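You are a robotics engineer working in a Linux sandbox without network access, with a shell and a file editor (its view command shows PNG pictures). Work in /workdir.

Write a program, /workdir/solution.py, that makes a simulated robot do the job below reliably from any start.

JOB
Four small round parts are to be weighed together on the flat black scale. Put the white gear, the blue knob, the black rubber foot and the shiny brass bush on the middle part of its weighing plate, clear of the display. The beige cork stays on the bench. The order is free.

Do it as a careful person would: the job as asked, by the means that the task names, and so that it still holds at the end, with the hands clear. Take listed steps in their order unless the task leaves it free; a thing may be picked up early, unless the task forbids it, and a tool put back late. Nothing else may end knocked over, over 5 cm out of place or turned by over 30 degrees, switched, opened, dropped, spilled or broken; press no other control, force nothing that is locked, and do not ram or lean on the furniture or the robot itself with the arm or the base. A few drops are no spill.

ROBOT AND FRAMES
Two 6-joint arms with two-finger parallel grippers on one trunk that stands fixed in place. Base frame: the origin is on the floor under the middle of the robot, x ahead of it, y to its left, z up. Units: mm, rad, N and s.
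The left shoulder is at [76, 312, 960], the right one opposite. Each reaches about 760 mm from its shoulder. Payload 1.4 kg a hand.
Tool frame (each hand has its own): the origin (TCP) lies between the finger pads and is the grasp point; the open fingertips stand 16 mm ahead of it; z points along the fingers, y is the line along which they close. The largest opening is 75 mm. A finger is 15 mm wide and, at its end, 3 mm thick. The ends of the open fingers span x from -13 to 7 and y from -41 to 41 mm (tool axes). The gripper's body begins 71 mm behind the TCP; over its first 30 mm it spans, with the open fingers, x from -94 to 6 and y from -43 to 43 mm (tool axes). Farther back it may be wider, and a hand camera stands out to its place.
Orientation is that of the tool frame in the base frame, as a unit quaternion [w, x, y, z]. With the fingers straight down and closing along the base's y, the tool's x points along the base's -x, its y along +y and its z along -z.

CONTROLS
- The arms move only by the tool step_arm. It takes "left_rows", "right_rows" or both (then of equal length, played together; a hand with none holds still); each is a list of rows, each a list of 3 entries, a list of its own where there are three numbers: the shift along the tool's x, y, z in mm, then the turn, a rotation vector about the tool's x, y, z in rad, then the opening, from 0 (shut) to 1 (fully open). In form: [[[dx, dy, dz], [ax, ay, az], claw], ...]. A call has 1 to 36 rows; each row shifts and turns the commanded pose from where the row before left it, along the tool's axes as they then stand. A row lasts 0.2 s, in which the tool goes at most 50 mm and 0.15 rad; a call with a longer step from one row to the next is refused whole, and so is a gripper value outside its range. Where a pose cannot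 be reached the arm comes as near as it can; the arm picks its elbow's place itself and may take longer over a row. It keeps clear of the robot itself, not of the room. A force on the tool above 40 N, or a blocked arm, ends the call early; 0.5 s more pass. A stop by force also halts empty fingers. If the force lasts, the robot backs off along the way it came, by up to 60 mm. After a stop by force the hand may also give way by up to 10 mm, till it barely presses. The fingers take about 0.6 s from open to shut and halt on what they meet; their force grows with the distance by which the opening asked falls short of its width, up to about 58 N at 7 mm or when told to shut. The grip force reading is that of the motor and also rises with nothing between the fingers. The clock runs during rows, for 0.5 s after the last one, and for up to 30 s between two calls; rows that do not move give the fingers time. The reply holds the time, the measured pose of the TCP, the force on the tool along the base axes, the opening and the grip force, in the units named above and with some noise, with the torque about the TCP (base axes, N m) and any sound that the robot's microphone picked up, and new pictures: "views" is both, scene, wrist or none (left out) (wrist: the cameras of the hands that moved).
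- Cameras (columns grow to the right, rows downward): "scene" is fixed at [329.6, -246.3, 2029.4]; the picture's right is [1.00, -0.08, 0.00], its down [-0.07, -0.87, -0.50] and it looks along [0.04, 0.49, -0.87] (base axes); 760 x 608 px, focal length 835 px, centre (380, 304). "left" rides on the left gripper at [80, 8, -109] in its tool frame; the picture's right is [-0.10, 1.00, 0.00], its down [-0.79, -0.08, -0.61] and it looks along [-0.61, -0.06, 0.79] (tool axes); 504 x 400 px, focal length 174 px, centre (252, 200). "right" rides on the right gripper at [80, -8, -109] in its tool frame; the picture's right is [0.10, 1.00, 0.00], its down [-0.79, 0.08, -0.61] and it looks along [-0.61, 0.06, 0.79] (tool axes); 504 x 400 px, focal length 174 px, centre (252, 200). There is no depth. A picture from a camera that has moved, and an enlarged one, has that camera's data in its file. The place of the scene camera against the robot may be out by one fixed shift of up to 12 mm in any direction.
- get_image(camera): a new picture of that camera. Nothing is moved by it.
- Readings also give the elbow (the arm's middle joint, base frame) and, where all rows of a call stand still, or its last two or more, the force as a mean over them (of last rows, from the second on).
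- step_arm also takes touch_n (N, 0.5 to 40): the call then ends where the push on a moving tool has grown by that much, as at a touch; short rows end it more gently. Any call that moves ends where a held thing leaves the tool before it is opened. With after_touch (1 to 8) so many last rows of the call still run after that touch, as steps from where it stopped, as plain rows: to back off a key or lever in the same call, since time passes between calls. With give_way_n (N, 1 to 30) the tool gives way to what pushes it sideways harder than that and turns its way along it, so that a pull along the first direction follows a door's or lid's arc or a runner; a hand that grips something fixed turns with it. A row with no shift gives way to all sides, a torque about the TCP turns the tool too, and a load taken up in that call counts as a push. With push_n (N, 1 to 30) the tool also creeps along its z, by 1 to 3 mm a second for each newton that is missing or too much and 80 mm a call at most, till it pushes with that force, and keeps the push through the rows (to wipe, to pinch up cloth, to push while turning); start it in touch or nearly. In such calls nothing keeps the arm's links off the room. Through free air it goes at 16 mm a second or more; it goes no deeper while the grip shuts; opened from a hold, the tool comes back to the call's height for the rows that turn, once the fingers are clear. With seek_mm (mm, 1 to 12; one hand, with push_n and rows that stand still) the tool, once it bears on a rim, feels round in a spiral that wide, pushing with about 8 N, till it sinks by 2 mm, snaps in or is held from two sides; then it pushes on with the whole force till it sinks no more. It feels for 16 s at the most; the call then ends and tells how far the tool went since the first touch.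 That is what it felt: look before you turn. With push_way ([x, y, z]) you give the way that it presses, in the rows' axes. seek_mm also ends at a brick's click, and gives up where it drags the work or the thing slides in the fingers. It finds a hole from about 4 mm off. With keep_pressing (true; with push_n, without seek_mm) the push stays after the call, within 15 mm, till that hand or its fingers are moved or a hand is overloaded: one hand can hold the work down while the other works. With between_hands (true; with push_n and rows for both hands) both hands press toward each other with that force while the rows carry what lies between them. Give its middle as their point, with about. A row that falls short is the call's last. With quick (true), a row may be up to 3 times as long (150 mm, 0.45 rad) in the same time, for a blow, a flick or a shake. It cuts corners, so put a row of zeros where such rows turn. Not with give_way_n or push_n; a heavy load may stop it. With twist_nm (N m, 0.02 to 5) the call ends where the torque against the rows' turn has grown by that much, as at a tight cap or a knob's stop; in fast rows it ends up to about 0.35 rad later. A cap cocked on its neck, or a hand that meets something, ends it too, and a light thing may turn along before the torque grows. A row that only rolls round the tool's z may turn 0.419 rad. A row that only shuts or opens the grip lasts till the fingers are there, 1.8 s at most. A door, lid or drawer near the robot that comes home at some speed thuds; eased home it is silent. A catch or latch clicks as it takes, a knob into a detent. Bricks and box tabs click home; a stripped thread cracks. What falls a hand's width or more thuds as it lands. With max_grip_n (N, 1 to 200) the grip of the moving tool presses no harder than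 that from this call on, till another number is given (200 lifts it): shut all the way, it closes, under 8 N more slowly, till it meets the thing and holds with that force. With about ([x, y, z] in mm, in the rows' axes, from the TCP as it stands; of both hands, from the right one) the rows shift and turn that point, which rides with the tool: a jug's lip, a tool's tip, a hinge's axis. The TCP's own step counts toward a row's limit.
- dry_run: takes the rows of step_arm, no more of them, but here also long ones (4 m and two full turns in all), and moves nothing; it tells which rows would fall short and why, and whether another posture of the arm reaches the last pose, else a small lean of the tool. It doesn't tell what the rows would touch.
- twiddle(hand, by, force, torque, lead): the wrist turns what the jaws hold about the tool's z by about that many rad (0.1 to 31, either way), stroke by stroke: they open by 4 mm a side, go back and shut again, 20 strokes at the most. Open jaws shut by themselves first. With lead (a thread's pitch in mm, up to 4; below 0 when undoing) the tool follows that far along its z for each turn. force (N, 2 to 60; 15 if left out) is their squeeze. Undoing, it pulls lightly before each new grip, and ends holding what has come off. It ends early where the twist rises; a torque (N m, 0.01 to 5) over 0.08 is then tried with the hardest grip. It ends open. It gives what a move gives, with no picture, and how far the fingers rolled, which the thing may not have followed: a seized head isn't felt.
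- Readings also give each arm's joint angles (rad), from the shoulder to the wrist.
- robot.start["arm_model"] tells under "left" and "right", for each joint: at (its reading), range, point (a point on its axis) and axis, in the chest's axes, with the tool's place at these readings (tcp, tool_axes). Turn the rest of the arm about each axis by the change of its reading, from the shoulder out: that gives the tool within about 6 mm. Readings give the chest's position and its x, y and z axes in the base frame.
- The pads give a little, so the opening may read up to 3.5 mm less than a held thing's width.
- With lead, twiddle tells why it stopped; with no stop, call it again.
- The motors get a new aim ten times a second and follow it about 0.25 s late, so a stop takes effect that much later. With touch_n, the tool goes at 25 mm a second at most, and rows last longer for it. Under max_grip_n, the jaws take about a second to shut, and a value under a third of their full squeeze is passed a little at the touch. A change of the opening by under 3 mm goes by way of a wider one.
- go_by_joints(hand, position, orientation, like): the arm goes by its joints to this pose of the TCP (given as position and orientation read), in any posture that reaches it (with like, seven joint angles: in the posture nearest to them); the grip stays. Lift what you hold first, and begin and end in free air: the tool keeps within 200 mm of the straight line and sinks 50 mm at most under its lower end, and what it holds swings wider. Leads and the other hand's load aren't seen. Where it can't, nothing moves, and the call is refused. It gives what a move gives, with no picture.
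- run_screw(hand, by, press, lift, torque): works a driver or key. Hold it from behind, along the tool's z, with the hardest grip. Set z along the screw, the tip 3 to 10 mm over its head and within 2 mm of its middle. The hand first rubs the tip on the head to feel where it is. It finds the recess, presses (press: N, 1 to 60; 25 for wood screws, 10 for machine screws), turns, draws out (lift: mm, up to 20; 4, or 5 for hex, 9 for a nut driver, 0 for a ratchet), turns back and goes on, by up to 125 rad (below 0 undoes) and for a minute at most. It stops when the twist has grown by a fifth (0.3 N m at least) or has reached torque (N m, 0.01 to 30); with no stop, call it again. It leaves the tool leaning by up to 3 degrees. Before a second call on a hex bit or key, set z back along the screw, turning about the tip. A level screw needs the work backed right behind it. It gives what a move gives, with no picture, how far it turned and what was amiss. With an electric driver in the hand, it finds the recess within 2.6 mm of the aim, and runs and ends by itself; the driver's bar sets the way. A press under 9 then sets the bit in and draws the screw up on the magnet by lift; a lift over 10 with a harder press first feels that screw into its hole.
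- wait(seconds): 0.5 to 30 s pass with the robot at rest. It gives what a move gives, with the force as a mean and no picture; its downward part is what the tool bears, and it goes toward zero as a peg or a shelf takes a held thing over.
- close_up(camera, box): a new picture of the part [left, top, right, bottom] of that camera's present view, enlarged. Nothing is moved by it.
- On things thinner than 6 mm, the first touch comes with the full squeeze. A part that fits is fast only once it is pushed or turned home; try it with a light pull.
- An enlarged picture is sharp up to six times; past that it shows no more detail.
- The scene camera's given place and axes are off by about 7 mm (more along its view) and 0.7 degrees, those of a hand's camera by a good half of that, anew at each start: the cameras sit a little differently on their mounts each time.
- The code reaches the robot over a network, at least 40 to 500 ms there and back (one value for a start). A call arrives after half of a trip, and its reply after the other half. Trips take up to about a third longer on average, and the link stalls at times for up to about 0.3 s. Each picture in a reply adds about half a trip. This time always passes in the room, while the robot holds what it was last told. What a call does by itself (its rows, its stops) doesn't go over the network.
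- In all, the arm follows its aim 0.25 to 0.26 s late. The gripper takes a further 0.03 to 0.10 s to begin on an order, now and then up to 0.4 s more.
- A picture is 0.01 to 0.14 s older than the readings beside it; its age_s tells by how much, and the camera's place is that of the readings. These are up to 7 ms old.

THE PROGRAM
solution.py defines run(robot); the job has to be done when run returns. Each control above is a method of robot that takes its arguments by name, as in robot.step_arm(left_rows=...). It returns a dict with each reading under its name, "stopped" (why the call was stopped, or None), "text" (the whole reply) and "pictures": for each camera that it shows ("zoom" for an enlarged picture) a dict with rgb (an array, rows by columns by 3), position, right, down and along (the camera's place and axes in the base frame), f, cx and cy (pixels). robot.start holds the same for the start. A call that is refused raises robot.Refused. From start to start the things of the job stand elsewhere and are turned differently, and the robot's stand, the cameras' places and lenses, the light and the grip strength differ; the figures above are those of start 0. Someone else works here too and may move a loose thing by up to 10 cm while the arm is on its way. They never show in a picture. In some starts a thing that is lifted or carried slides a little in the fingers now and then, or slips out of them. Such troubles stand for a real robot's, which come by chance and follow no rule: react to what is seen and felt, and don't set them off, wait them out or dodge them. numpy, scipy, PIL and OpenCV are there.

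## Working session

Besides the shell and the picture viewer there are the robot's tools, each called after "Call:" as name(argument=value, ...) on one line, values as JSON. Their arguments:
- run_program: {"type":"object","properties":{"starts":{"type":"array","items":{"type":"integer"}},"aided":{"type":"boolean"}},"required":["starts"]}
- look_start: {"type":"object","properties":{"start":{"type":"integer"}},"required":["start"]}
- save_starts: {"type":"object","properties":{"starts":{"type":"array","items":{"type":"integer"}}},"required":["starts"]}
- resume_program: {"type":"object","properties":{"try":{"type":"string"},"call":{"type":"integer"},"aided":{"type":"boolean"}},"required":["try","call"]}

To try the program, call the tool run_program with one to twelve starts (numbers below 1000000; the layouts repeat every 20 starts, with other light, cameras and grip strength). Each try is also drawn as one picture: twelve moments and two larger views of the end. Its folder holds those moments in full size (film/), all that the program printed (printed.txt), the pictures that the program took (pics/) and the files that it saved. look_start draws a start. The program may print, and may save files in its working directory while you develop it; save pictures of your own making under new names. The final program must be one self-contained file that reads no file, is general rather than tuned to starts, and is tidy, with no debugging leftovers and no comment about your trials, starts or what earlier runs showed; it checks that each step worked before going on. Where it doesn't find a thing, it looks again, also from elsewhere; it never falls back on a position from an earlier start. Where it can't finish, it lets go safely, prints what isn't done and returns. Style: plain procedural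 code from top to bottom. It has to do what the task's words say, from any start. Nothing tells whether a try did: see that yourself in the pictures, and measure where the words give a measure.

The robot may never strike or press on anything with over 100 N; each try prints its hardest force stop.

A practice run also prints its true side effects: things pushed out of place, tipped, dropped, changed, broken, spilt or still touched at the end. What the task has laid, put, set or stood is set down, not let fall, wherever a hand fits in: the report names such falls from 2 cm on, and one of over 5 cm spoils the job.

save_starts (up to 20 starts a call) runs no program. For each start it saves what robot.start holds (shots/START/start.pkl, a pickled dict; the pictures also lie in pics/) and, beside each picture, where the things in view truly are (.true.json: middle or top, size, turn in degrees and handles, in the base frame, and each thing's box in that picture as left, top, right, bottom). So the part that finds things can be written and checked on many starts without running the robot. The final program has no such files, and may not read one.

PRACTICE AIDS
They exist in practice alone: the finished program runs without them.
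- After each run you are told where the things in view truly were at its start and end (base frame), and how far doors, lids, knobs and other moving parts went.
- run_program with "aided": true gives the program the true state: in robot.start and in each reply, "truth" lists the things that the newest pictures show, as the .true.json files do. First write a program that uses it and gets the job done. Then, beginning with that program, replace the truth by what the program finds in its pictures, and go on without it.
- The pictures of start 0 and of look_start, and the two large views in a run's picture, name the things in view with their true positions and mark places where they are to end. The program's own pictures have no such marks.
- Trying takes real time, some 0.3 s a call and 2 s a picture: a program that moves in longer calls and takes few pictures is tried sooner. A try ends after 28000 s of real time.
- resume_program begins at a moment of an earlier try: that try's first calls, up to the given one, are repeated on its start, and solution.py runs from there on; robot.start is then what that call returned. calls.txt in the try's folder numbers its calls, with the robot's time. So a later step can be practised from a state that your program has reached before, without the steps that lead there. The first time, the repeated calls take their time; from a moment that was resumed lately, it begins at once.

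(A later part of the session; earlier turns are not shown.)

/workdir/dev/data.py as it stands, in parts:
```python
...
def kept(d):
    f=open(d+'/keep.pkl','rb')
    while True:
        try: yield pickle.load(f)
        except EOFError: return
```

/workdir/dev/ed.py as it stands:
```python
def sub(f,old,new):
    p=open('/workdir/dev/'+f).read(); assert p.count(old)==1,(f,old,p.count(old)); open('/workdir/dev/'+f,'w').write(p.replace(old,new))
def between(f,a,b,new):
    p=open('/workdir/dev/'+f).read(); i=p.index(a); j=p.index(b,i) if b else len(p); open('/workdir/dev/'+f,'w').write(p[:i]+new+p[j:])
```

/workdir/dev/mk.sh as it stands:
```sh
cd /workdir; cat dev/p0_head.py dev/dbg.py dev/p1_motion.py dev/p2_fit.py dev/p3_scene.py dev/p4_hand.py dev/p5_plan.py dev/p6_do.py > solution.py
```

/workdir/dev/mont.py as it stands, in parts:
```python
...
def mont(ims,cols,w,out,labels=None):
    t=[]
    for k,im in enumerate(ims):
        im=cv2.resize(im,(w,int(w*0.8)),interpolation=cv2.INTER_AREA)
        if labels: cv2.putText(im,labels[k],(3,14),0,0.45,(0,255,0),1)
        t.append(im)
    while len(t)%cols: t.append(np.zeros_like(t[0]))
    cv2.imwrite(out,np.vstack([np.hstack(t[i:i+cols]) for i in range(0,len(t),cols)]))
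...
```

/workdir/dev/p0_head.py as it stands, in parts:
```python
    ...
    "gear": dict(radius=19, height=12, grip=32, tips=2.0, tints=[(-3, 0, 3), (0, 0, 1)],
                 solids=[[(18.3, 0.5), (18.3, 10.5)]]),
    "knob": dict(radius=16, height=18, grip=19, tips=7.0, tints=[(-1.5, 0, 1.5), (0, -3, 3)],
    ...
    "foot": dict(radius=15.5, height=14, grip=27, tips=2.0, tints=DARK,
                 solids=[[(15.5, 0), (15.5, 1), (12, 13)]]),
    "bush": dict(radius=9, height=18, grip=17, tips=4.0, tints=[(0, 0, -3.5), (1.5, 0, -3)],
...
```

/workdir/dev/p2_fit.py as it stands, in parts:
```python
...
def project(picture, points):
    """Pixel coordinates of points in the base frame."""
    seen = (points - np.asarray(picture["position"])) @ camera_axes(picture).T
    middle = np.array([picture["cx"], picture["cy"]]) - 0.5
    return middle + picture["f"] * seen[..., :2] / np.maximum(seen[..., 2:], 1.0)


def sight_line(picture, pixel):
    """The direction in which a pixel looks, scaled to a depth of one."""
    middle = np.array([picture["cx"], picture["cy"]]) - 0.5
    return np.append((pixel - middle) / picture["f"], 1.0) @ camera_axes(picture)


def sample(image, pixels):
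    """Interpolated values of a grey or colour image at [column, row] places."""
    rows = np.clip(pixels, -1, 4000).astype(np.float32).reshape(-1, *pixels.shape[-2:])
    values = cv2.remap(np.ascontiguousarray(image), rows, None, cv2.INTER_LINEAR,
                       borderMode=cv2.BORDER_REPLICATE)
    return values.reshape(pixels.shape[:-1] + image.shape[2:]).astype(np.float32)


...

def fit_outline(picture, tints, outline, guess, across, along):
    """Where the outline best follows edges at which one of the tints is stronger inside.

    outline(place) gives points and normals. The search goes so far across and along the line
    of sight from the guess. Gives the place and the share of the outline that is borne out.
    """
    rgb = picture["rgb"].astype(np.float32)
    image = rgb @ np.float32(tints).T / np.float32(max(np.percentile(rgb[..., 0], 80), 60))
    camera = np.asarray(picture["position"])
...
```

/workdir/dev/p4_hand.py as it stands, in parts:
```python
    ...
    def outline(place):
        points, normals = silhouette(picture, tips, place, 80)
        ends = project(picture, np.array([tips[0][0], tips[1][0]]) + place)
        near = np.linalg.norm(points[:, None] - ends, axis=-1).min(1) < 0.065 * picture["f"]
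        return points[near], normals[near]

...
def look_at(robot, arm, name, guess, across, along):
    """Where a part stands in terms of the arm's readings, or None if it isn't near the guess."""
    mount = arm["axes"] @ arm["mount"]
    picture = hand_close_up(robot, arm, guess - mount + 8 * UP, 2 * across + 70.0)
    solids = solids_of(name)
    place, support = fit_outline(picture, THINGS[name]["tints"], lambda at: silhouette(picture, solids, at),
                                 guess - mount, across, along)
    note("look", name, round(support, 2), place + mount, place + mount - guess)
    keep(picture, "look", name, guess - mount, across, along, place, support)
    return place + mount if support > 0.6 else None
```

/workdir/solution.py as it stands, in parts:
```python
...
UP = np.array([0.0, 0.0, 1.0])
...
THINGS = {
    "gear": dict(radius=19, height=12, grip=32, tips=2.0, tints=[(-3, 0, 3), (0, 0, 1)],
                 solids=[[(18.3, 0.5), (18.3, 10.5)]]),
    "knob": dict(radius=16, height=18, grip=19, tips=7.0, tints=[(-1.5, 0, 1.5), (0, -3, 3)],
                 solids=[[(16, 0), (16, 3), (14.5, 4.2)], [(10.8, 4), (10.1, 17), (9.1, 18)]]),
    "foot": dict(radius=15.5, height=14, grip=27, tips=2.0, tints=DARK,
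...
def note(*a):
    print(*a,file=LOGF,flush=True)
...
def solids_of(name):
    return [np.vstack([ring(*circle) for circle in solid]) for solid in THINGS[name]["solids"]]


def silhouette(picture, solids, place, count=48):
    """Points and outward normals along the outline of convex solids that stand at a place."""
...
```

```bash
cd /workdir && cat dev/p5_plan.py dev/p6_do.py dev/data.py dev/ed.py dev/mont.py
```

```text
# ---------------------------------------------------------------- choosing grips and spots

def hand_balls(opening):
    """Balls [x, y, z, radius] in the tool frame that cover the fingers, the body and the camera."""
    side = [[x, opening / 2 + 1.5 + 0.14 * back, 14.5 - back, 1.5 + 0.14 * back]
            for back in (0, 9, 20, 35) for x in (3.5 - 0.14 * back, -6 - 0.3 * back)]
    side += [[-4, opening / 2 + 15, -62, 12], [-4, 33, -81, 15], [-84, 33, -81, 15], [45, 5, -118, 18], [87, 9, -118, 18]]
    return np.vstack([side, np.multiply(side, [1, -1, 1, 1])])


def obstacles(points, scale, things):
    """For the scale and each thing: the level distance of the points from it, and its top."""
    found = [(beyond_scale(scale, points), scale[2])]
    for name, place in things.items():
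        away = np.linalg.norm(points[..., :2] - place[:2], axis=-1) - THINGS[name]["radius"]
        found.append((away, place[2] + THINGS[name]["height"]))
    return found


def centres_at(poses, balls):
    return poses[..., None, :3] + np.einsum("...ij,kj->...ki", tool_axes(poses), balls[:, :3])


def room_round(poses, opening, floor, scale, things):
    """The least gap between the hand and anything but the floor under its fingers."""
    balls = hand_balls(opening)
    centres = centres_at(poses, balls)
    gaps = []
    for away, top in [(-np.inf, BENCH), *obstacles(centres, scale, things)]:
        gap = np.maximum(away, centres[..., 2] - top) - balls[:, 3]
        gaps.append(gap[..., (balls[:, 2] < -50) | (top > floor + 1)].min(-1))
    return np.min(gaps, 0)


def grip_pose(name, place, heading, lean):
    """The pose, or poses, in which the pads lie across the axis of a part at a place."""
    x, y, z, heading, lean = np.broadcast_arrays(*np.moveaxis(place, -1, 0), heading, lean)
    back = 8 * np.sin(lean) + 2 * np.cos(lean)
    up = THINGS[name]["tips"] + FINGERTIPS[2] * np.cos(lean) + FINGERTIPS[0] * np.sin(lean)
    return np.stack([x - back * np.cos(heading), y - back * np.sin(heading), z + up, heading, lean, 0 * lean], -1)


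def tightness(spare, comfort):
    """A cost that is small with much to spare, and endless with nothing."""
    return np.where(spare > 0, 3 * np.exp(-np.abs(spare) / comfort), np.inf)


def best_grips(arm, name, places, costs, offset, opening, scale, others):
    """For each lean, the best pose that holds the part at one of the places, and its cost."""
    swings = np.radians(np.arange(-60.0, 61.0, 15.0))
    headings = polar(arm, places)[1][:, None] + swings
    poses = grip_pose(name, places[:, None], headings, LEANS[:, None, None])
    slack = reach_left(arm, shifted(poses, offset))[0]
    in_range = reach_left(arm, poses)[1] & reach_left(arm, shifted(poses, 90 * UP))[1]
    costs = (costs[:, None] + tightness(room_round(poses, opening, places[0, 2], scale, others), 5.0)
             + tightness(slack - LEAST_SLACK, 10.0) + np.where(in_range, 0.4 * swings ** 2, np.inf))
    costs, poses = costs.reshape(len(LEANS), -1), poses.reshape(len(LEANS), -1, 6)
    return poses[np.arange(len(LEANS)), costs.argmin(1)], costs.min(1)


def but(things, name):
    return {other: place for other, place in things.items() if other != name}


def plate_offset(arm):
    return arm["offset"] if arm["plate_offset"] is None else arm["plate_offset"]


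def taking_grips(arm, name, scale, things):
    return best_grips(arm, name, things[name][None], np.zeros(1), arm["offset"],
                      THINGS[name]["grip"] + TAKING_SPARE, scale, but(things, name))


def crowding(name, places, scale, others):
    """The cost of standing a part at these places, for nearness to the border and to other things."""
    gaps = [away - THINGS[name]["radius"] for away, _ in obstacles(places, scale, others)[1:]]
    return tightness(margin(name, scale, places) - 4, 7.0) + sum(tightness(gap - 4, 7.0) for gap in gaps)


def share_out(arms, names, scale, things):
    """An arm and a spot on the plate for each named part, so that all fit and can be reached."""
    spots = grid(54, 3.0).reshape(-1, 3) + [MIDDLE_X, 0, 0]
    places = from_plate(scale, spots)
    staying = {name: place for name, place in things.items() if name not in names}

    def strain(arm, points):
        distance = polar(arm, points)[0]
        return np.exp((distance - 650) / 25) + distance / 1000

    strains = {name: np.array([strain(arm, places + plate_offset(arm)) + strain(arm, things[name]) for arm in arms])
               for name in names}
    alone = {name: strains[name].min(0) + crowding(name, places, scale, staying) for name in names}

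    def costs(name, chosen, share):
        gaps = [np.linalg.norm(spots - spots[k], axis=1) - THINGS[name]["radius"] - THINGS[other]["radius"]
                for other, k in but(chosen, name).items()]
        return alone[name] + share * sum(tightness(gap - 4, 7.0) for gap in gaps)

    quarters = [np.linalg.norm(spots - [MIDDLE_X + x, y, 0], axis=1).argmin() for x in (-30, 30) for y in (-30, 30)]
    choices = [dict(zip(names, first)) for first in itertools.permutations(quarters, len(names))]
    for chosen in choices:
        for name in names * 5:
            chosen[name] = costs(name, chosen, 1.0).argmin()
    best = min(choices, key=lambda chosen: sum(costs(name, chosen, 0.5)[k] for name, k in chosen.items()))
    return [(arms[strains[name][:, k].argmin()], name, spots[k]) for name, k in best.items()]


def putting_grips(arm, name, spot, scale, things):
    others = but(things, name)
    steps = grid(15, 5.0).reshape(-1, 3)
    places = from_plate(scale, spot + steps)
    costs = crowding(name, places, scale, others) + ((steps / 12) ** 2).sum(1)
    return best_grips(arm, name, places, costs, plate_offset(arm), THINGS[name]["grip"] + LEAVING_SPARE, scale, others)


def tilt_cost(tilt):
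    """The cost of setting a part down at another lean than it was taken with."""
    return np.where(np.abs(tilt) < np.radians(13), (tilt / np.radians(9)) ** 2, np.inf)


def plan(arm, name, spot, scale, things):
    """The cost of moving a part to a spot, and the grip; no grip if it must be drawn in first."""
    grips, taking = taking_grips(arm, name, scale, things)
    putting = putting_grips(arm, name, spot, scale, things)[1]
    if taking.min() > 0.9 and polar(arm, things[name])[0] > EASY_REACH + 10:
        return putting.min() + 20, None
    costs = taking + (putting + tilt_cost(LEANS - LEANS[:, None])).min(1) + 0.5 * (LEANS - 0.4) ** 2
    return costs.min(), grips[costs.argmin()]


# ---------------------------------------------------------------- handling a part

def sight_from_above(robot, arm, name, seen, pose):
    """Go over the pose and find the part there. None if it isn't about where it was seen."""
    guess = seen + arm["offset"]
    if not travel(robot, arm, shifted(pose, arm["offset"])):
        return None
    place = look_at(robot, arm, name, guess, 50, 40)
    if place is None:
        print(f"The {name} isn't where it was seen.")
        arm["offset"] = 10 * UP
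        return None
    arm["offset"] = place - seen
    return place if np.linalg.norm((place - guess)[:2]) < 30 else None


def home_in(robot, arm, name, place, pose_for, heights):
    """Come down toward pose_for(place), looking anew at each height. Gives the last place, or None."""
    for height in heights:
        if not settle(robot, arm, above(arm, pose_for(place), height), [2.5, 2.5, 4.0]):
            return None
        before, place = place, look_at(robot, arm, name, place, 15, 15)
        if place is None or np.linalg.norm(place - before) > 18:
            return None
    return place


def pressing_pose(arm, name, place, side):
    """The pose, with the hand rolled on its side, that lays the shut fingertips on a part's top."""
    bearing = polar(arm, place)[1]
    tips = place + (THINGS[name]["height"] + 2) * UP + 7 * level(bearing)
    for lean in np.radians(np.arange(45.0, 69.0)):
        pose = np.array([*tips, bearing - side * np.radians(14), lean, side * np.radians(84)])
        pose = shifted(pose, -tool_axes(pose) @ FINGERTIPS)
        if reach_left(arm, pose)[0] > 12:
            break
    return drawn_in(arm, pose, LEAST_SLACK)


def draw_in(robot, arm, name, scale, things):
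    """Slide a part that is too far out for a grip toward the arm, under the fingertips."""
    seen, others = things[name], but(things, name)
    distance, bearing = polar(arm, seen)
    length = min(distance - EASY_REACH, 160.0)

    def freedom(choice):
        side, swing = choice
        shifts = -np.linspace(0, length, 12)[:, None] * level(bearing + swing)
        poses = shifted([pressing_pose(arm, name, seen, side)] * len(shifts), shifts)
        part = min(away.min() for away, _ in obstacles(seen + shifts, scale, others)) - THINGS[name]["radius"]
        return min(part, room_round(poses, 0.0, BENCH, scale, others).min(), 15) - abs(swing)

    side, swing = max([(side, swing) for side in (-1, 1) for swing in np.linspace(-1, 1, 9)], key=freedom)
    note("draw", name, side, swing, freedom((side, swing)), length)
    arm["opening"] = 0.0
    place = sight_from_above(robot, arm, name, seen, pressing_pose(arm, name, seen, side))
    if place is not None:
        place = home_in(robot, arm, name, place, lambda at: pressing_pose(arm, name, at, side), (30, 12))
    if place is None or not touch_down(robot, arm, pressing_pose(arm, name, place, side)):
        return
    count = int(length / 20) + 1
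    for _ in range(count):
        pose = shifted(arm["pose"], -length / count * level(bearing + swing))
        pose[2] = arm["position"][2] - PRESS
        if not move(robot, arm, pose, 6.0):
            return


def holds(arm, name):
    return abs(arm["width"] - THINGS[name]["grip"]) < 6


def take(robot, arm, name, grip, spot, scale, things):
    """Grip a part. Gives the pose in which it was gripped, or None."""
    arm["opening"] = FULL_OPENING
    place = sight_from_above(robot, arm, name, things[name], grip)
    if place is None:
        return None
    cost, grip = plan(arm, name, spot, scale, things)
    note("take", name, round(cost, 2), grip is not None and np.degrees(grip[3:]))
    if grip is None or cost == np.inf or not travel(robot, arm, shifted(grip, arm["offset"])):
        return None
    arm["opening"] = THINGS[name]["grip"] + TAKING_SPARE

    def pose_for(at):
        return grip_pose(name, at, grip[3], grip[4])

    place = home_in(robot, arm, name, place, pose_for, (THINGS[name]["height"] + 10, 7))
    if place is None or not settle(robot, arm, pose_for(place), 1.5):
        return None
    arm["offset"] = place - things[name]
    note("at grip", arm["position"] - pose_for(place)[:3])
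    set_opening(robot, arm, 0.0)
    note("width", arm["width"])
    if holds(arm, name):
        return np.array([*arm["position"], *grip[3:]])
    print(f"The grip missed the {name}.")
    set_opening(robot, arm, THINGS[name]["grip"] + TAKING_SPARE)
    return None


def carry(robot, arm, name, goal, offsets, scale, others):
    """Carry a part to just over the goal, no higher than it takes to clear what is on the way."""
    path = path_to(arm, goal)
    underside = -grip_pose(name, np.zeros(3), goal[3], goal[4])[:3]
    rim = (underside + ring(THINGS[name]["radius"], count=8)) @ tool_axes(goal)
    balls = np.vstack([hand_balls(arm["width"]), np.pad(rim, ((0, 0), (0, 1)))])
    centres = centres_at(shifted(path, -np.linspace(*offsets, len(path))), balls)
    ground = np.max([top - 0.6 * np.maximum(away - 20, 0) for away, top in obstacles(centres, scale, others)], 0)
    lift = (np.maximum(ground, BENCH) + CARRY_GAP + balls[:, 3] - centres[..., 2]).max(-1)
    path = shifted(path, lift[:, None] * UP)
    return move(robot, arm, path[0], 8.0) and holds(arm, name) and follow(robot, arm, paced(arm, path, 16.0))


def release(robot, arm, name):
    """Stop pressing down, then open the fingers a little."""
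    move(robot, arm, np.array([*arm["position"], *arm["pose"][3:]]))
    set_opening(robot, arm, THINGS[name]["grip"] + LEAVING_SPARE)


def put_on_scale(robot, arm, name, taken, spot, scale, things):
    """Set the held part on the plate, or else back. Gives its spot on the plate, or None."""
    offset = arm["offset"]
    for _ in range(4):
        grips, costs = putting_grips(arm, name, spot, scale, things)
        costs = costs + tilt_cost(LEANS - taken[4])
        if costs.min() == np.inf:
            break
        grip = grips[costs.argmin()]
        goal = shifted(grip, plate_offset(arm))
        note("put", name, round(costs.min(), 2), on_plate(scale, grip[:3]), np.degrees(grip[3:]))
        arrived = carry(robot, arm, name, goal, (offset, plate_offset(arm)), scale, but(things, name))
        if not holds(arm, name):
            print(f"The {name} slipped out of the fingers.")
            return None
        offset = plate_offset(arm)
        now = find_scale(robot.get_image(camera="scene")["pictures"]["scene"], scale)
        note("scale now", None if now is None else now - scale)
        if now is not None and np.linalg.norm((now - scale) * [1, 1, 0, 60]) > 12:
            print("The scale has been moved.")
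            things = {other: now[:3] + on_plate(scale, place) @ scale_axes(now) if place[2] > BENCH + 9 else place
                      for other, place in things.items()}
            scale = now
        elif arrived and touch_down(robot, arm, goal):
            note("touch", arm["position"] - goal[:3])
            underside = -grip_pose(name, np.zeros(3), grip[3], grip[4])[:3]
            arm["left"] = (name, [*goal[:2], arm["position"][2]] + underside)
            release(robot, arm, name)
            return on_plate(scale, grip[:3] + underside)
    print(f"The {name} can't be set on the scale now, so it goes back.")
    if carry(robot, arm, name, taken, (offset, arm["offset"]), scale, but(things, name)):
        touch_down(robot, arm, taken)
    release(robot, arm, name)
    return None


# ---------------------------------------------------------------- the job

def run(robot):
    arms = [new_arm(robot, name) for name in ("left", "right")]
    spots = {}
    for _ in range(12):
        for arm in arms:
            park(robot, arm)
        reply = robot.get_image(camera="scene")
        scene = reply["pictures"]["scene"]
        keep(scene, "scene", truth(reply))
        scale = find_scale(scene)
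        things = find_on_bench(scene, scale, list(THINGS))
        if spots:
            keep(close_up(robot, "scene", scene, scale[:3], 260), "plate", scale, spots, truth(reply))
        for name, spot in spots.items():
            things.setdefault(name, scale[:3] + spot @ scale_axes(scale))
        note("\nsurvey", scale, things)
        left = [name for name in PARTS if name in things and margin(name, scale, things[name]) < 0]
        if not left:
            break
        plans = [(*plan(arm, name, spot, scale, things), arm, name, spot) for arm, name, spot in share_out(arms, left, scale, things)]
        note([(p[3], p[2]["name"], round(float(p[0]), 2)) for p in plans])
        cost, grip, arm, name, spot = min(plans, key=lambda p: 0.2 * p[0] - polar(p[2], from_plate(scale, p[4]))[0] / 50)
        if cost == np.inf or not calibrate(robot, arm, scene):
            break
        if grip is None:
            draw_in(robot, arm, name, scale, things)
            continue
        taken = take(robot, arm, name, grip, spot, scale, things)
        if taken is not None:
            spot = put_on_scale(robot, arm, name, taken, spot, scale, things)
            if spot is not None:
                spots[name] = spot
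                arm["plate_offset"] = arm["left"][1] - scale[:3] - spot @ scale_axes(scale)
import pickle,json,numpy as np,os
NAMES={'nylon gear':'gear','brass bush':'bush','control knob':'knob','rubber foot':'foot','cork stopper':'cork','bench scale pan':'pan'}
def load(i):
    s=pickle.load(open(f'/workdir/shots/{i}/start.pkl','rb'))
    t=json.load(open(f'/workdir/shots/{i}/pics/000_scene.true.json'))
    return s,{NAMES[x['name']]:x for x in t['things'] if x['name'] in NAMES}
def ids(): return sorted(int(d) for d in os.listdir('/workdir/shots'))
def kept(d):
    f=open(d+'/keep.pkl','rb')
    while True:
        try: yield pickle.load(f)
        except EOFError: return
def sub(f,old,new):
    p=open('/workdir/dev/'+f).read(); assert p.count(old)==1,(f,old,p.count(old)); open('/workdir/dev/'+f,'w').write(p.replace(old,new))
def between(f,a,b,new):
    p=open('/workdir/dev/'+f).read(); i=p.index(a); j=p.index(b,i) if b else len(p); open('/workdir/dev/'+f,'w').write(p[:i]+new+p[j:])
import sys,cv2,numpy as np
def mont(ims,cols,w,out,labels=None):
    t=[]
    for k,im in enumerate(ims):
        im=cv2.resize(im,(w,int(w*0.8)),interpolation=cv2.INTER_AREA)
        if labels: cv2.putText(im,labels[k],(3,14),0,0.45,(0,255,0),1)
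        t.append(im)
    while len(t)%cols: t.append(np.zeros_like(t[0]))
    cv2.imwrite(out,np.vstack([np.hstack(t[i:i+cols]) for i in range(0,len(t),cols)]))
if __name__=='__main__':
    fs=sys.argv[3:]
    mont([cv2.imread(f) for f in fs],int(sys.argv[1]),int(sys.argv[2]),'/workdir/dev/v.png',[f.split('/')[-1][:-4] for f in fs])
```

```bash
cd /workdir && cat > dev/vkeep.py <<'E'
import sys,os; sys.path.insert(0,'/workdir/dev'); sys.path.insert(0,'/workdir')
os.chdir('/tmp')
import solution as S, numpy as np, cv2
from data import kept
from mont import mont
d='/workdir/runs/'+sys.argv[1]
a,b=int(sys.argv[2]),int(sys.argv[3])
cols=int(sys.argv[4]) if len(sys.argv)>4 else 3
ims=[];lab=[]
L=[k for k in kept(d) if k[1]=='look']
for i,k in list(enumerate(L))[a:b]:
    pic,_,name,guess,across,along,place,support=k
    im=cv2.cvtColor(pic['rgb'],cv2.COLOR_RGB2BGR).copy()
    for pl,c in((guess,(255,0,0)),(place,(0,0,255))):
        pts,_n=S.silhouette(pic,S.solids_of(name),pl)
        for p in pts: cv2.circle(im,tuple(int(round(x)) for x in p),2,c,-1)
    ims.append(im); lab.append(f'{i} {name} {support:.2f}')
mont(ims,cols,1500//cols,'/workdir/dev/v.png',lab)
E
sh dev/mk.sh; python3 dev/vkeep.py 016_start91 0 6; head -40 runs/016_start91/log.txt; head -30 runs/016_start91/trace.txt
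```

```text
survey [544.3 -12.7 938.    0. ] {'foot': array([350.5, 113.5, 920. ]), 'bush': array([ 435., -158.,  920.]), 'knob': array([658., 157., 920.]), 'gear': array([404., 195., 920.]), 'cork': array([ 586., -194.,  920.])}
[('gear', 'left', 0.49), ('knob', 'left', 0.48), ('foot', 'left', 0.3), ('bush', 'right', 0.32)]
look gear 0.93 [419.7 184.6 943.6] [ 15.7 -10.4  13.6]
take gear 0.86 [-17.   47.5   0. ]
look gear 0.81 [418.1 183.4 940.2] [-1.5 -1.3 -3.3]
look gear 0.81 [409.9 187.6 941.3] [-8.3  4.2  1. ]
at grip [ 1.1 -0.9 -0.7]
width 0.0

survey [544.3 -12.8 938.    0. ] {'foot': array([350.5, 113.5, 920. ]), 'bush': array([ 435., -158.,  920.]), 'knob': array([658., 157., 920.]), 'gear': array([436., 185., 920.]), 'cork': array([ 586., -194.,  920.])}
[('gear', 'left', 0.67), ('knob', 'left', 0.69), ('foot', 'left', 0.33), ('bush', 'right', 0.32)]
look gear 0.94 [451.7 172.3 942.8] [ 9.8 -5.3  1.5]
take gear 0.88 [-17.   47.5   0. ]
look gear 0.86 [450.1 172.4 940.4] [-1.6  0.1 -2.4]
look gear 0.79 [440.1 177.4 941.7] [-10.    5.    1.3]
at grip [-1.  -0.7  0.1]
width 0.0

survey [544.3 -12.8 938.    0. ] {'foot': array([350.5, 113.5, 920. ]), 'bush': array([ 435., -158.,  920.]), 'knob': array([658., 157., 920.]), 'gear': array([442., 180., 920.]), 'cork': array([ 586., -194.,  920.])}
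[('gear', 'left', 0.64), ('knob', 'left', 0.65), ('foot', 'left', 0.33), ('bush', 'right', 0.32)]
look gear 0.94 [457.  168.2 943.3] [10.9 -4.2  1.6]
take gear 0.86 [-17.4  47.5   0. ]
look gear 0.82 [455.4 168.  940.4] [-1.6 -0.3 -2.9]
look gear 0.8 [445.5 172.1 941.6] [-9.9  4.1  1.2]
at grip [ 1.2 -0.2  1.2]
width 0.0

survey [544.3 -12.8 938.    0. ] {'foot': array([350.5, 113.5, 920. ]), 'bush': array([ 435., -158.,  920.]), 'knob': array([658., 157., 920.]), 'gear': array([448., 179., 920.]), 'cork': array([ 586., -194.,  920.])}
[('gear', 'left', 0.64), ('knob', 'left', 0.64), ('foot', 'left', 0.33), ('bush', 'right', 0.32)]
look gear 0.93 [464.3 167.1 942.7] [12.8 -4.   1.2]
take gear 0.88 [-17.3  47.5   0. ]
look gear 0.85 [461.9 167.  940.6] [-2.5 -0.1 -2.2]
look gear 0.78 [454.4 170.7 941.5] [-7.5  3.7  0.9]
at grip [ 0.7 -1.  -1.4]
width 0.0

survey [544.3 -12.8 938.    0. ] {'foot': array([350.5, 113.5, 920. ]), 'bush': array([ 435., -158.,  920.]), 'knob': array([658., 157., 920.]), 'gear': array([477., 171., 920.]), 'cork': array([ 586., -194.,  920.])}
[('gear', 'left', 0.69), ('knob', 'left', 0.86), ('foot', 'left', 0.33), ('bush', 'right', 0.32)]
look gear 0.93 [493.5 158.4 942.5] [10.2 -4.3  1. ]
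2.9 left 11 cmd [ 244.9  300.  1030. ] [ 0. 15.  0.] miss [0.5 1.3 0.9] w 75.0 F [1.6, 0.3, 1.3] slack 171 
6.2 right 12 cmd [ 244.9 -300.  1030. ] [ 0. 15.  0.] miss [0.2 0.2 0. ] w 75.3 F [1.9, -1.6, 2.5] slack 171 
11.8 left 11 cmd [ 389.9  300.  1030. ] [ 0.  25.8  0. ] miss [-2.9  1.4 -0.6] w 75.0 F [-2.5, -0.4, -2.3] slack 125 
15.9 left 13 cmd [ 397.2  197.1 1015. ] [-17.  45.   0.] miss [-0.2  2.4 -1.6] w 75.0 F [1.6, 0.6, -0.4] slack 195 
18.5 left 5 cmd [ 412.7  186.7 1015. ] [-17.   47.5   0. ] miss [-2.5  2.1 -0.8] w 75.0 F [-1.8, 1.2, -0.5] slack 194 
21.5 left 8 cmd [414.5 185.3 991.5] [-17.   47.8   0. ] miss [0.  0.9 4.7] w 54.3 F [-0.2, 0.1, 1.6] slack 212 
23.6 left 6 cmd [413.3 185.7 980.5] [-17.   47.2   0. ] miss [0.2 0.3 5.1] w 54.3 F [-0.4, 0.7, 1.8] slack 218 
25.5 left 5 cmd [412.7 186.2 977. ] [-17.  47.   0.] miss [-0.3  0.4  0.1] w 54.3 F [-1.8, 0.6, -2.9] slack 220 
28.4 left 6 cmd [411.9 185.4 966.6] [-17.   47.4   0. ] miss [ 1.  -0.3  4.4] w 54.3 F [0.1, 0.1, 2.4] slack 230 
30.2 left 5 cmd [410.7 185.7 960.5] [-17.   47.4   0. ] miss [0.7 0.3 3.9] w 54.3 F [0.7, -0.1, 2.2] slack 235 
32.9 left 6 cmd [404.8 188.3 954.8] [-17.   47.4   0. ] miss [ 0.4 -0.6 -1.1] w 54.3 F [3.2, -1.0, 0.9] slack 244 
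34.8 left 5 cmd [403.2 189.7 956.7] [-17.   47.9   0. ] miss [ 0.8 -0.9 -1.1] w 54.3 F [3.5, -1.7, -0.4] slack 246 
38.1 left 3 cmd [403.2 189.7 956.7] [-17.   47.9   0. ] miss [-0.7 -0.4 -2. ] w 0.0 F [-1.6, 0.2, -1.5] slack 246 
40.0 left 3 cmd [403.2 189.7 956.7] [-17.   47.9   0. ] miss [ 0.  -0.4 -1.2] w 53.9 F [2.1, -1.8, 0.0] slack 246 
42.7 left 9 cmd [ 403.2  189.7 1015. ] [-17.   47.9   0. ] miss [ 0.  -0.6 -5.3] w 53.9 F [0.6, 0.6, -2.7] slack 202 
46.5 left 15 cmd [ 244.9  300.  1030. ] [ 0. 15.  0.] miss [ 0.4  0.3 -2.7] w 53.9 F [0.7, -0.8, -0.5] slack 171 
52.9 left 15 cmd [ 435.1  179.7 1015. ] [-17.  45.   0.] miss [-2.  -0.3 -0.4] w 74.6 F [-0.6, 0.6, 1.0] slack 169 
55.6 left 5 cmd [ 444.7  174.4 1015. ] [-17.   47.5   0. ] miss [-0.1  0.8  3.1] w 74.6 F [-0.9, 0.6, 1.7] slack 172 
58.1 left 8 cmd [444.8 173.8 988.2] [-17.   47.4   0. ] miss [0.8 0.2 4.9] w 54.8 F [0.5, 0.8, 1.5] slack 190 
60.2 left 6 cmd [444.2 174.1 978.8] [-17.  47.   0.] miss [-0.2 -0.   5. ] w 54.8 F [0.3, 0.2, 1.5] slack 195 
62.0 left 5 cmd [444.7 174.3 976. ] [-17.  47.   0.] miss [-0.1  0.1  3.6] w 54.8 F [-2.4, 0.1, 1.1] slack 197 
64.7 left 6 cmd [443.7 174.4 964. ] [-17.  47.   0.] miss [0.7 0.  4.5] w 54.8 F [0.3, -0.4, 1.7] slack 205 
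66.6 left 5 cmd [442.8 174.5 959.7] [-17.  47.   0.] miss [0.5 0.4 4.5] w 54.8 F [0.4, -0.1, 1.8] slack 209 
69.3 left 6 cmd [435.7 177.7 954.5] [-17.   47.1   0. ] miss [ 0.5 -0.  -2.7] w 54.8 F [3.3, -1.1, 0.8] slack 218 
71.2 left 5 cmd [433.5 179.  957.9] [-17.   47.8   0. ] miss [ 1.5 -0.5 -2.8] w 54.8 F [3.5, -1.5, 0.7] slack 221 
73.1 left 5 cmd [432.2 179.7 959. ] [-17.   48.1   0. ] miss [-0.  -0.9 -2.2] w 54.8 F [2.8, -2.4, 0.3] slack 223 
76.5 left 3 cmd [432.2 179.7 959. ] [-17.   48.1   0. ] miss [ 0.2 -1.  -1.8] w 0.0 F [2.2, -1.1, 0.3] slack 223 
78.6 left 3 cmd [432.2 179.7 959. ] [-17.   48.1   0. ] miss [ 0.2 -0.6 -1.8] w 54.0 F [3.5, -0.9, 0.5] slack 223 
81.3 left 9 cmd [ 432.2  179.7 1015. ] [-17.   48.1   0. ] miss [ 0.2 -0.7 -6.9] w 54.0 F [1.2, 0.1, -1.8] slack 183 
85.4 left 16 cmd [ 244.9  300.  1030. ] [ 0. 15.  0.] miss [ 0.1 -0.1 -1.5] w 54.0 F [0.8, -1.2, -1.1] slack 171 
```

View /workdir/dev/v.png

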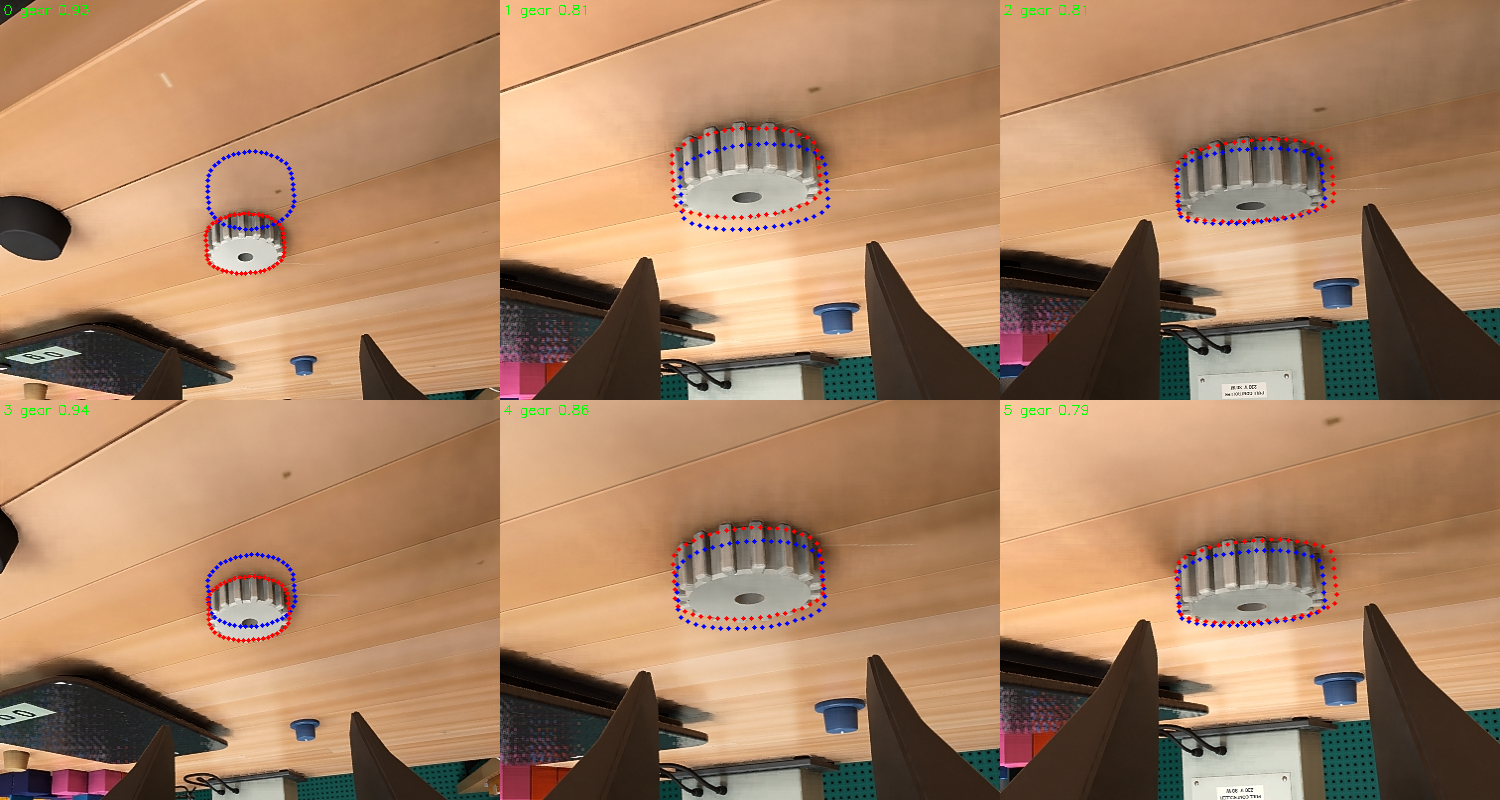

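```bash
cd /workdir && python3 - <<'E'
import sys; sys.path.insert(0,'dev')
from ed import *
between('p2_fit.py','def fit_outline',None,'''def fit_outline(picture, tints, outline, guess, across, along, stretch=0.0):
    """Where the outline best follows edges at which one of the tints is stronger inside.

    outline(place) gives points and normals. The search goes so far across and along the line
    of sight from the guess. A tilted camera makes a thing look taller or flatter, so its height
    may be off by about stretch. Gives the place and the share of the outline that is borne out.
    """
    rgb = picture["rgb"].astype(np.float32)
    image = rgb @ np.float32(tints).T / np.float32(max(np.percentile(rgb[..., 0], 80), 60))
    camera = np.asarray(picture["position"])
    depth = (guess - camera) @ picture["along"]
    pixel = project(picture, guess)
    per_mm = picture["f"] / depth
    upward = project(picture, guess + UP) - pixel
    upward /= np.linalg.norm(upward)

    def place_of(at):
        return camera + (depth + at[2]) * sight_line(picture, pixel + per_mm * np.asarray(at[:2]))

    def outline_of(at):
        points, normals = outline(place_of(at))
        return points + stretch * at[3] * np.outer((points - points.mean(0)) @ upward, upward), normals

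    def support(smooth, points, normals, gap, full):
        step = sample(smooth, points - gap * normals) - sample(smooth, points + gap * normals)
        return np.tanh(step.max(-1) / full).mean(-1)

    blurred = cv2.GaussianBlur(image, (0, 0), 0.7 * per_mm)
    steps = np.arange(-across, across + 0.1, 1.5)
    shifts = np.stack(np.meshgrid(steps, steps), -1).reshape(-1, 2)
    found = []
    for farther in np.linspace(-along, along, 2 * int(along / 12) + 3):
        points, normals = outline_of([0, 0, farther, 0])
        scores = support(blurred, points + per_mm * shifts[:, None], normals, 1.2 * per_mm, 0.5)
        found.append((scores.max(), *shifts[scores.argmax()], farther, 0))
    at = np.array(max(found)[1:])
    sharp = cv2.GaussianBlur(image, (0, 0), 0.8)
    for smooth, gap in ((blurred, per_mm), (sharp, 1.5)):
        simplex = at + np.vstack([np.zeros(4), np.diag([0.6, 0.6, 4.0, 0.5])])
        at = optimize.minimize(lambda x: 0.01 * x[3] ** 2 - support(smooth, *outline_of(x), gap, 1.0), at,
                               method="Nelder-Mead",
                               options=dict(initial_simplex=simplex, xatol=0.05, fatol=1e-3, maxfev=200)).x
    note("stretch %.2f" % (stretch * at[3]))
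    return place_of(at), support(sharp, *outline_of(at), max(per_mm, 2.5), 0.35)


''')
sub('p4_hand.py','guess - mount, across, along)\n    note','guess - mount, across, along, stretch=0.1)\n    note')
E
sh dev/mk.sh
cat > dev/tlook.py <<'E'
import sys,os,glob,time; sys.path.insert(0,'/workdir/dev'); sys.path.insert(0,'/workdir')
os.chdir('/tmp')
import solution as S, numpy as np, cv2
from data import kept
from multiprocessing import Pool
def one(d):
    out=[];prev=None
    notes=[]
    S.note=lambda *a: notes.append(a[0])
    for i,k in enumerate(k for k in kept(d) if k[1]=='look'):
        pic,_,name,guess,across,along,place,support=k
        so=S.solids_of(name); t=time.process_time()
        p,s=S.fit_outline(pic,S.THINGS[name]['tints'],lambda at:S.silhouette(pic,so,at),guess,across,along,0.1)
        v=p-np.array(pic['position']); el=np.degrees(np.arcsin(-v[2]/np.linalg.norm(v))); v/=np.linalg.norm(v)
        if across>20: out.append([d[-12:],i,name,[]])
        else: out[-1][3].append(((place-prev[0])@v,(p-prev[1])@v,s,el,float(notes[-1].split()[1])))
        prev=(place,p)
    return out
if __name__=='__main__':
    R=sum(Pool(8).map(one,sorted(sum([glob.glob('/workdir/runs/'+g) for g in sys.argv[1:]],[]))),[])
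    for n in S.PARTS:
        for r in R:
            if r[2]==n and len(r[3])==2 and not('91' in r[0] and r[1]>6): print(r[0],r[1],n,' | '.join('old %5.1f new %5.1f sup %.2f el %2.0f st %5.2f'%x for x in r[3]))
E
nproc; python3 dev/tlook.py '016_*'
```

```text
2
/016_start80 6 gear old  -0.5 new  -1.4 sup 0.89 el 37 st  0.07 | old  -0.9 new  -1.0 sup 0.90 el 33 st  0.07
/016_start82 0 gear old  -2.4 new  -3.3 sup 0.90 el 25 st  0.05 | old  -1.0 new  -0.8 sup 0.92 el 19 st  0.07
/016_start83 9 gear old  -0.2 new  -0.1 sup 0.89 el 32 st  0.04 | old  -0.0 new  -0.3 sup 0.90 el 26 st  0.05
/016_start85 6 gear old   2.5 new   3.0 sup 0.90 el 34 st -0.01 | old   2.2 new   3.0 sup 0.90 el 28 st -0.00
/016_start88 3 gear old  -0.9 new  -0.6 sup 0.91 el 22 st  0.06 | old  -0.9 new  -0.8 sup 0.89 el 16 st  0.04
/016_start91 0 gear old   0.2 new  -1.8 sup 0.90 el 21 st  0.09 | old  -9.2 new  -0.9 sup 0.93 el 16 st  0.12
/016_start91 3 gear old  -0.6 new  -1.1 sup 0.94 el 21 st  0.10 | old -11.0 new  -1.1 sup 0.95 el 16 st  0.12
/016_start91 6 gear old  -0.3 new  -3.0 sup 0.93 el 22 st  0.08 | old -10.6 new  -1.5 sup 0.94 el 15 st  0.11
/016_start93 6 gear old   0.1 new  -0.2 sup 0.88 el 37 st  0.06 | old  -0.5 new  -0.4 sup 0.88 el 32 st  0.08
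/016_start94 3 gear old   1.0 new   2.6 sup 0.92 el 22 st -0.01 | old   1.1 new   0.9 sup 0.89 el 15 st -0.03
/016_start97 0 gear old  -0.3 new   0.9 sup 0.91 el 26 st  0.02 | old   0.5 new   0.3 sup 0.91 el 20 st  0.05
/016_start98 9 gear old  -0.7 new  -1.7 sup 0.90 el 34 st  0.05 | old  -0.5 new  -0.6 sup 0.93 el 29 st  0.06
/016_start80 10 knob old  -2.4 new  -1.6 sup 0.96 el 47 st  0.01 | old  -1.6 new  -1.3 sup 0.96 el 44 st  0.02
/016_start80 13 knob old  -4.5 new  -0.8 sup 0.90 el 24 st  0.08 | old  -5.7 new  -3.0 sup 0.89 el 17 st  0.10
/016_start82 9 knob old   0.7 new  -1.4 sup 0.97 el 36 st  0.01 | old   0.7 new  -0.1 sup 0.95 el 33 st  0.00
/016_start82 12 knob old  -2.8 new  -2.4 sup 0.93 el 27 st  0.02 | old  -1.9 new   0.4 sup 0.91 el 18 st  0.04
/016_start83 0 knob old  -2.3 new  -3.4 sup 0.93 el 25 st  0.03 | old  -2.0 new  -0.7 sup 0.93 el 20 st  0.04
/016_start85 9 knob old  -4.4 new  -3.7 sup 0.99 el 44 st  0.01 | old  -2.6 new  -2.1 sup 0.98 el 40 st  0.01
/016_start85 12 knob old   0.5 new  -0.2 sup 0.96 el 24 st -0.00 | old   0.4 new   0.6 sup 0.94 el 16 st -0.00
/016_start88 0 knob old  -1.8 new  -0.8 sup 0.90 el 26 st  0.03 | old  -1.8 new  -0.3 sup 0.87 el 17 st  0.04
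/016_start93 9 knob old  -2.2 new  -1.1 sup 0.96 el 40 st  0.02 | old  -0.3 new  -0.4 sup 0.97 el 38 st  0.02
/016_start93 12 knob old  -4.0 new  -3.3 sup 0.93 el 23 st  0.04 | old  -2.1 new  -1.5 sup 0.91 el 19 st  0.05
/016_start94 9 knob old   3.3 new   1.9 sup 0.97 el 27 st -0.03 | old   1.5 new   2.1 sup 0.95 el 22 st -0.03
/016_start94 12 knob old   1.5 new  -2.0 sup 0.90 el 21 st -0.03 | old   0.4 new   0.6 sup 0.86 el 14 st -0.03
/016_start97 10 knob old  -2.5 new  -2.0 sup 0.99 el 45 st  0.01 | old  -1.3 new  -1.4 sup 0.98 el 43 st  0.01
/016_start97 13 knob old  -2.4 new  -1.8 sup 0.99 el 46 st  0.01 | old  -1.3 new  -1.5 sup 0.98 el 44 st  0.01
/016_start97 16 knob old  -1.9 new  -2.3 sup 0.99 el 46 st  0.01 | old  -2.0 new  -1.5 sup 0.97 el 42 st  0.01
/016_start97 19 knob old  -2.3 new  -2.3 sup 0.99 el 46 st  0.01 | old  -1.1 new  -0.7 sup 0.98 el 44 st  0.01
/016_start97 22 knob old  -1.6 new  -0.8 sup 0.91 el 26 st  0.03 | old  -1.0 new  -1.5 sup 0.91 el 21 st  0.03
/016_start98 0 knob old  -3.0 new  -2.3 sup 0.94 el 25 st  0.03 | old  -1.8 new  -1.0 sup 0.93 el 20 st  0.04
/016_start80 0 foot old  -9.6 new  -2.8 sup 0.96 el 29 st  0.09 | old  -5.3 new  -2.6 sup 0.97 el 22 st  0.11
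/016_start82 6 foot old  -3.6 new  -3.2 sup 0.98 el 29 st  0.04 | old  -1.3 new  -0.9 sup 0.98 el 23 st  0.05
/016_start83 3 foot old  -4.1 new  -2.5 sup 0.98 el 27 st  0.05 | old  -1.1 new  -0.4 sup 0.98 el 20 st  0.06
/016_start85 0 foot old  -1.0 new  -0.3 sup 0.97 el 26 st  0.01 | old   0.1 new   0.3 sup 0.96 el 21 st  0.01
/016_start88 9 foot old  -2.8 new  -2.8 sup 0.97 el 28 st  0.03 | old  -1.6 new  -0.1 sup 0.98 el 22 st  0.05
/016_start93 0 foot old  -5.8 new  -5.0 sup 0.96 el 28 st  0.06 | old  -2.3 new  -1.8 sup 0.95 el 21 st  0.08
/016_start94 0 foot old  -0.5 new  -0.1 sup 0.99 el 22 st -0.00 | old   0.4 new   0.6 sup 0.99 el 16 st  0.00
/016_start97 3 foot old  -2.3 new  -1.1 sup 0.98 el 23 st  0.03 | old  -0.5 new  -0.2 sup 0.97 el 17 st  0.05
/016_start98 3 foot old  -5.1 new  -3.2 sup 0.94 el 26 st  0.06 | old  -6.2 new  -1.1 sup 0.94 el 20 st  0.08
/016_start80 3 bush old  -1.5 new   0.0 sup 0.93 el 39 st  0.02 | old  -1.7 new  -2.4 sup 0.94 el 32 st  0.02
/016_start82 3 bush old  -1.8 new  -2.4 sup 0.98 el 27 st -0.01 | old  -0.8 new  -0.9 sup 0.98 el 21 st -0.01
/016_start83 6 bush old  -0.7 new  -0.8 sup 0.95 el 36 st  0.01 | old  -1.0 new  -1.4 sup 0.91 el 31 st  0.01
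/016_start85 3 bush old   1.4 new  -0.2 sup 0.96 el 37 st -0.01 | old   1.2 new   0.3 sup 0.95 el 31 st -0.02
/016_start88 6 bush old   7.8 new   4.7 sup 0.85 el 28 st -0.04 | old -14.4 new  -2.0 sup 0.85 el 19 st  0.08
/016_start93 3 bush old  -0.9 new  -1.0 sup 0.95 el 36 st  0.00 | old  -0.9 new  -0.6 sup 0.94 el 30 st  0.01
/016_start94 6 bush old   4.1 new   1.3 sup 0.82 el 27 st -0.03 | old   2.1 new   2.9 sup 0.92 el 20 st -0.18
/016_start97 6 bush old   0.1 new  -0.5 sup 0.96 el 27 st -0.01 | old  -0.3 new  -0.3 sup 0.96 el 20 st -0.01
/016_start98 6 bush old  -1.0 new  -0.0 sup 0.96 el 35 st  0.02 | old  -0.6 new  -0.0 sup 0.96 el 29 st  0.02
```

```bash
cd /workdir && python3 - <<'E'
import sys,glob; sys.path.insert(0,'dev')
from ed import *
sub('p0_head.py','[(18.3, 0.5), (18.3, 10.5)]','[(18.3, 0.3), (18.3, 11)]')
sub('p0_head.py','(15.5, 1), (12, 13)]','(15.5, 1), (12, 13.7)]')
import cv2,numpy as np
from data import kept
from mont import mont
ims=[];lab=[]
for d in sorted(glob.glob('runs/016_*')):
    P=[k for k in kept(d) if k[1]=='plate']
    if P: ims.append(cv2.cvtColor(P[-1][0]['rgb'],cv2.COLOR_RGB2BGR)); lab.append(d[-7:]); print(P[-1][0]['rgb'].shape)
mont(ims,3,500,'dev/v.png',lab)
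E
```

```text
(608, 760, 3)
(608, 760, 3)
(608, 760, 3)
(608, 760, 3)
(608, 760, 3)
(608, 760, 3)
(608, 760, 3)
(608, 760, 3)
(608, 760, 3)
```

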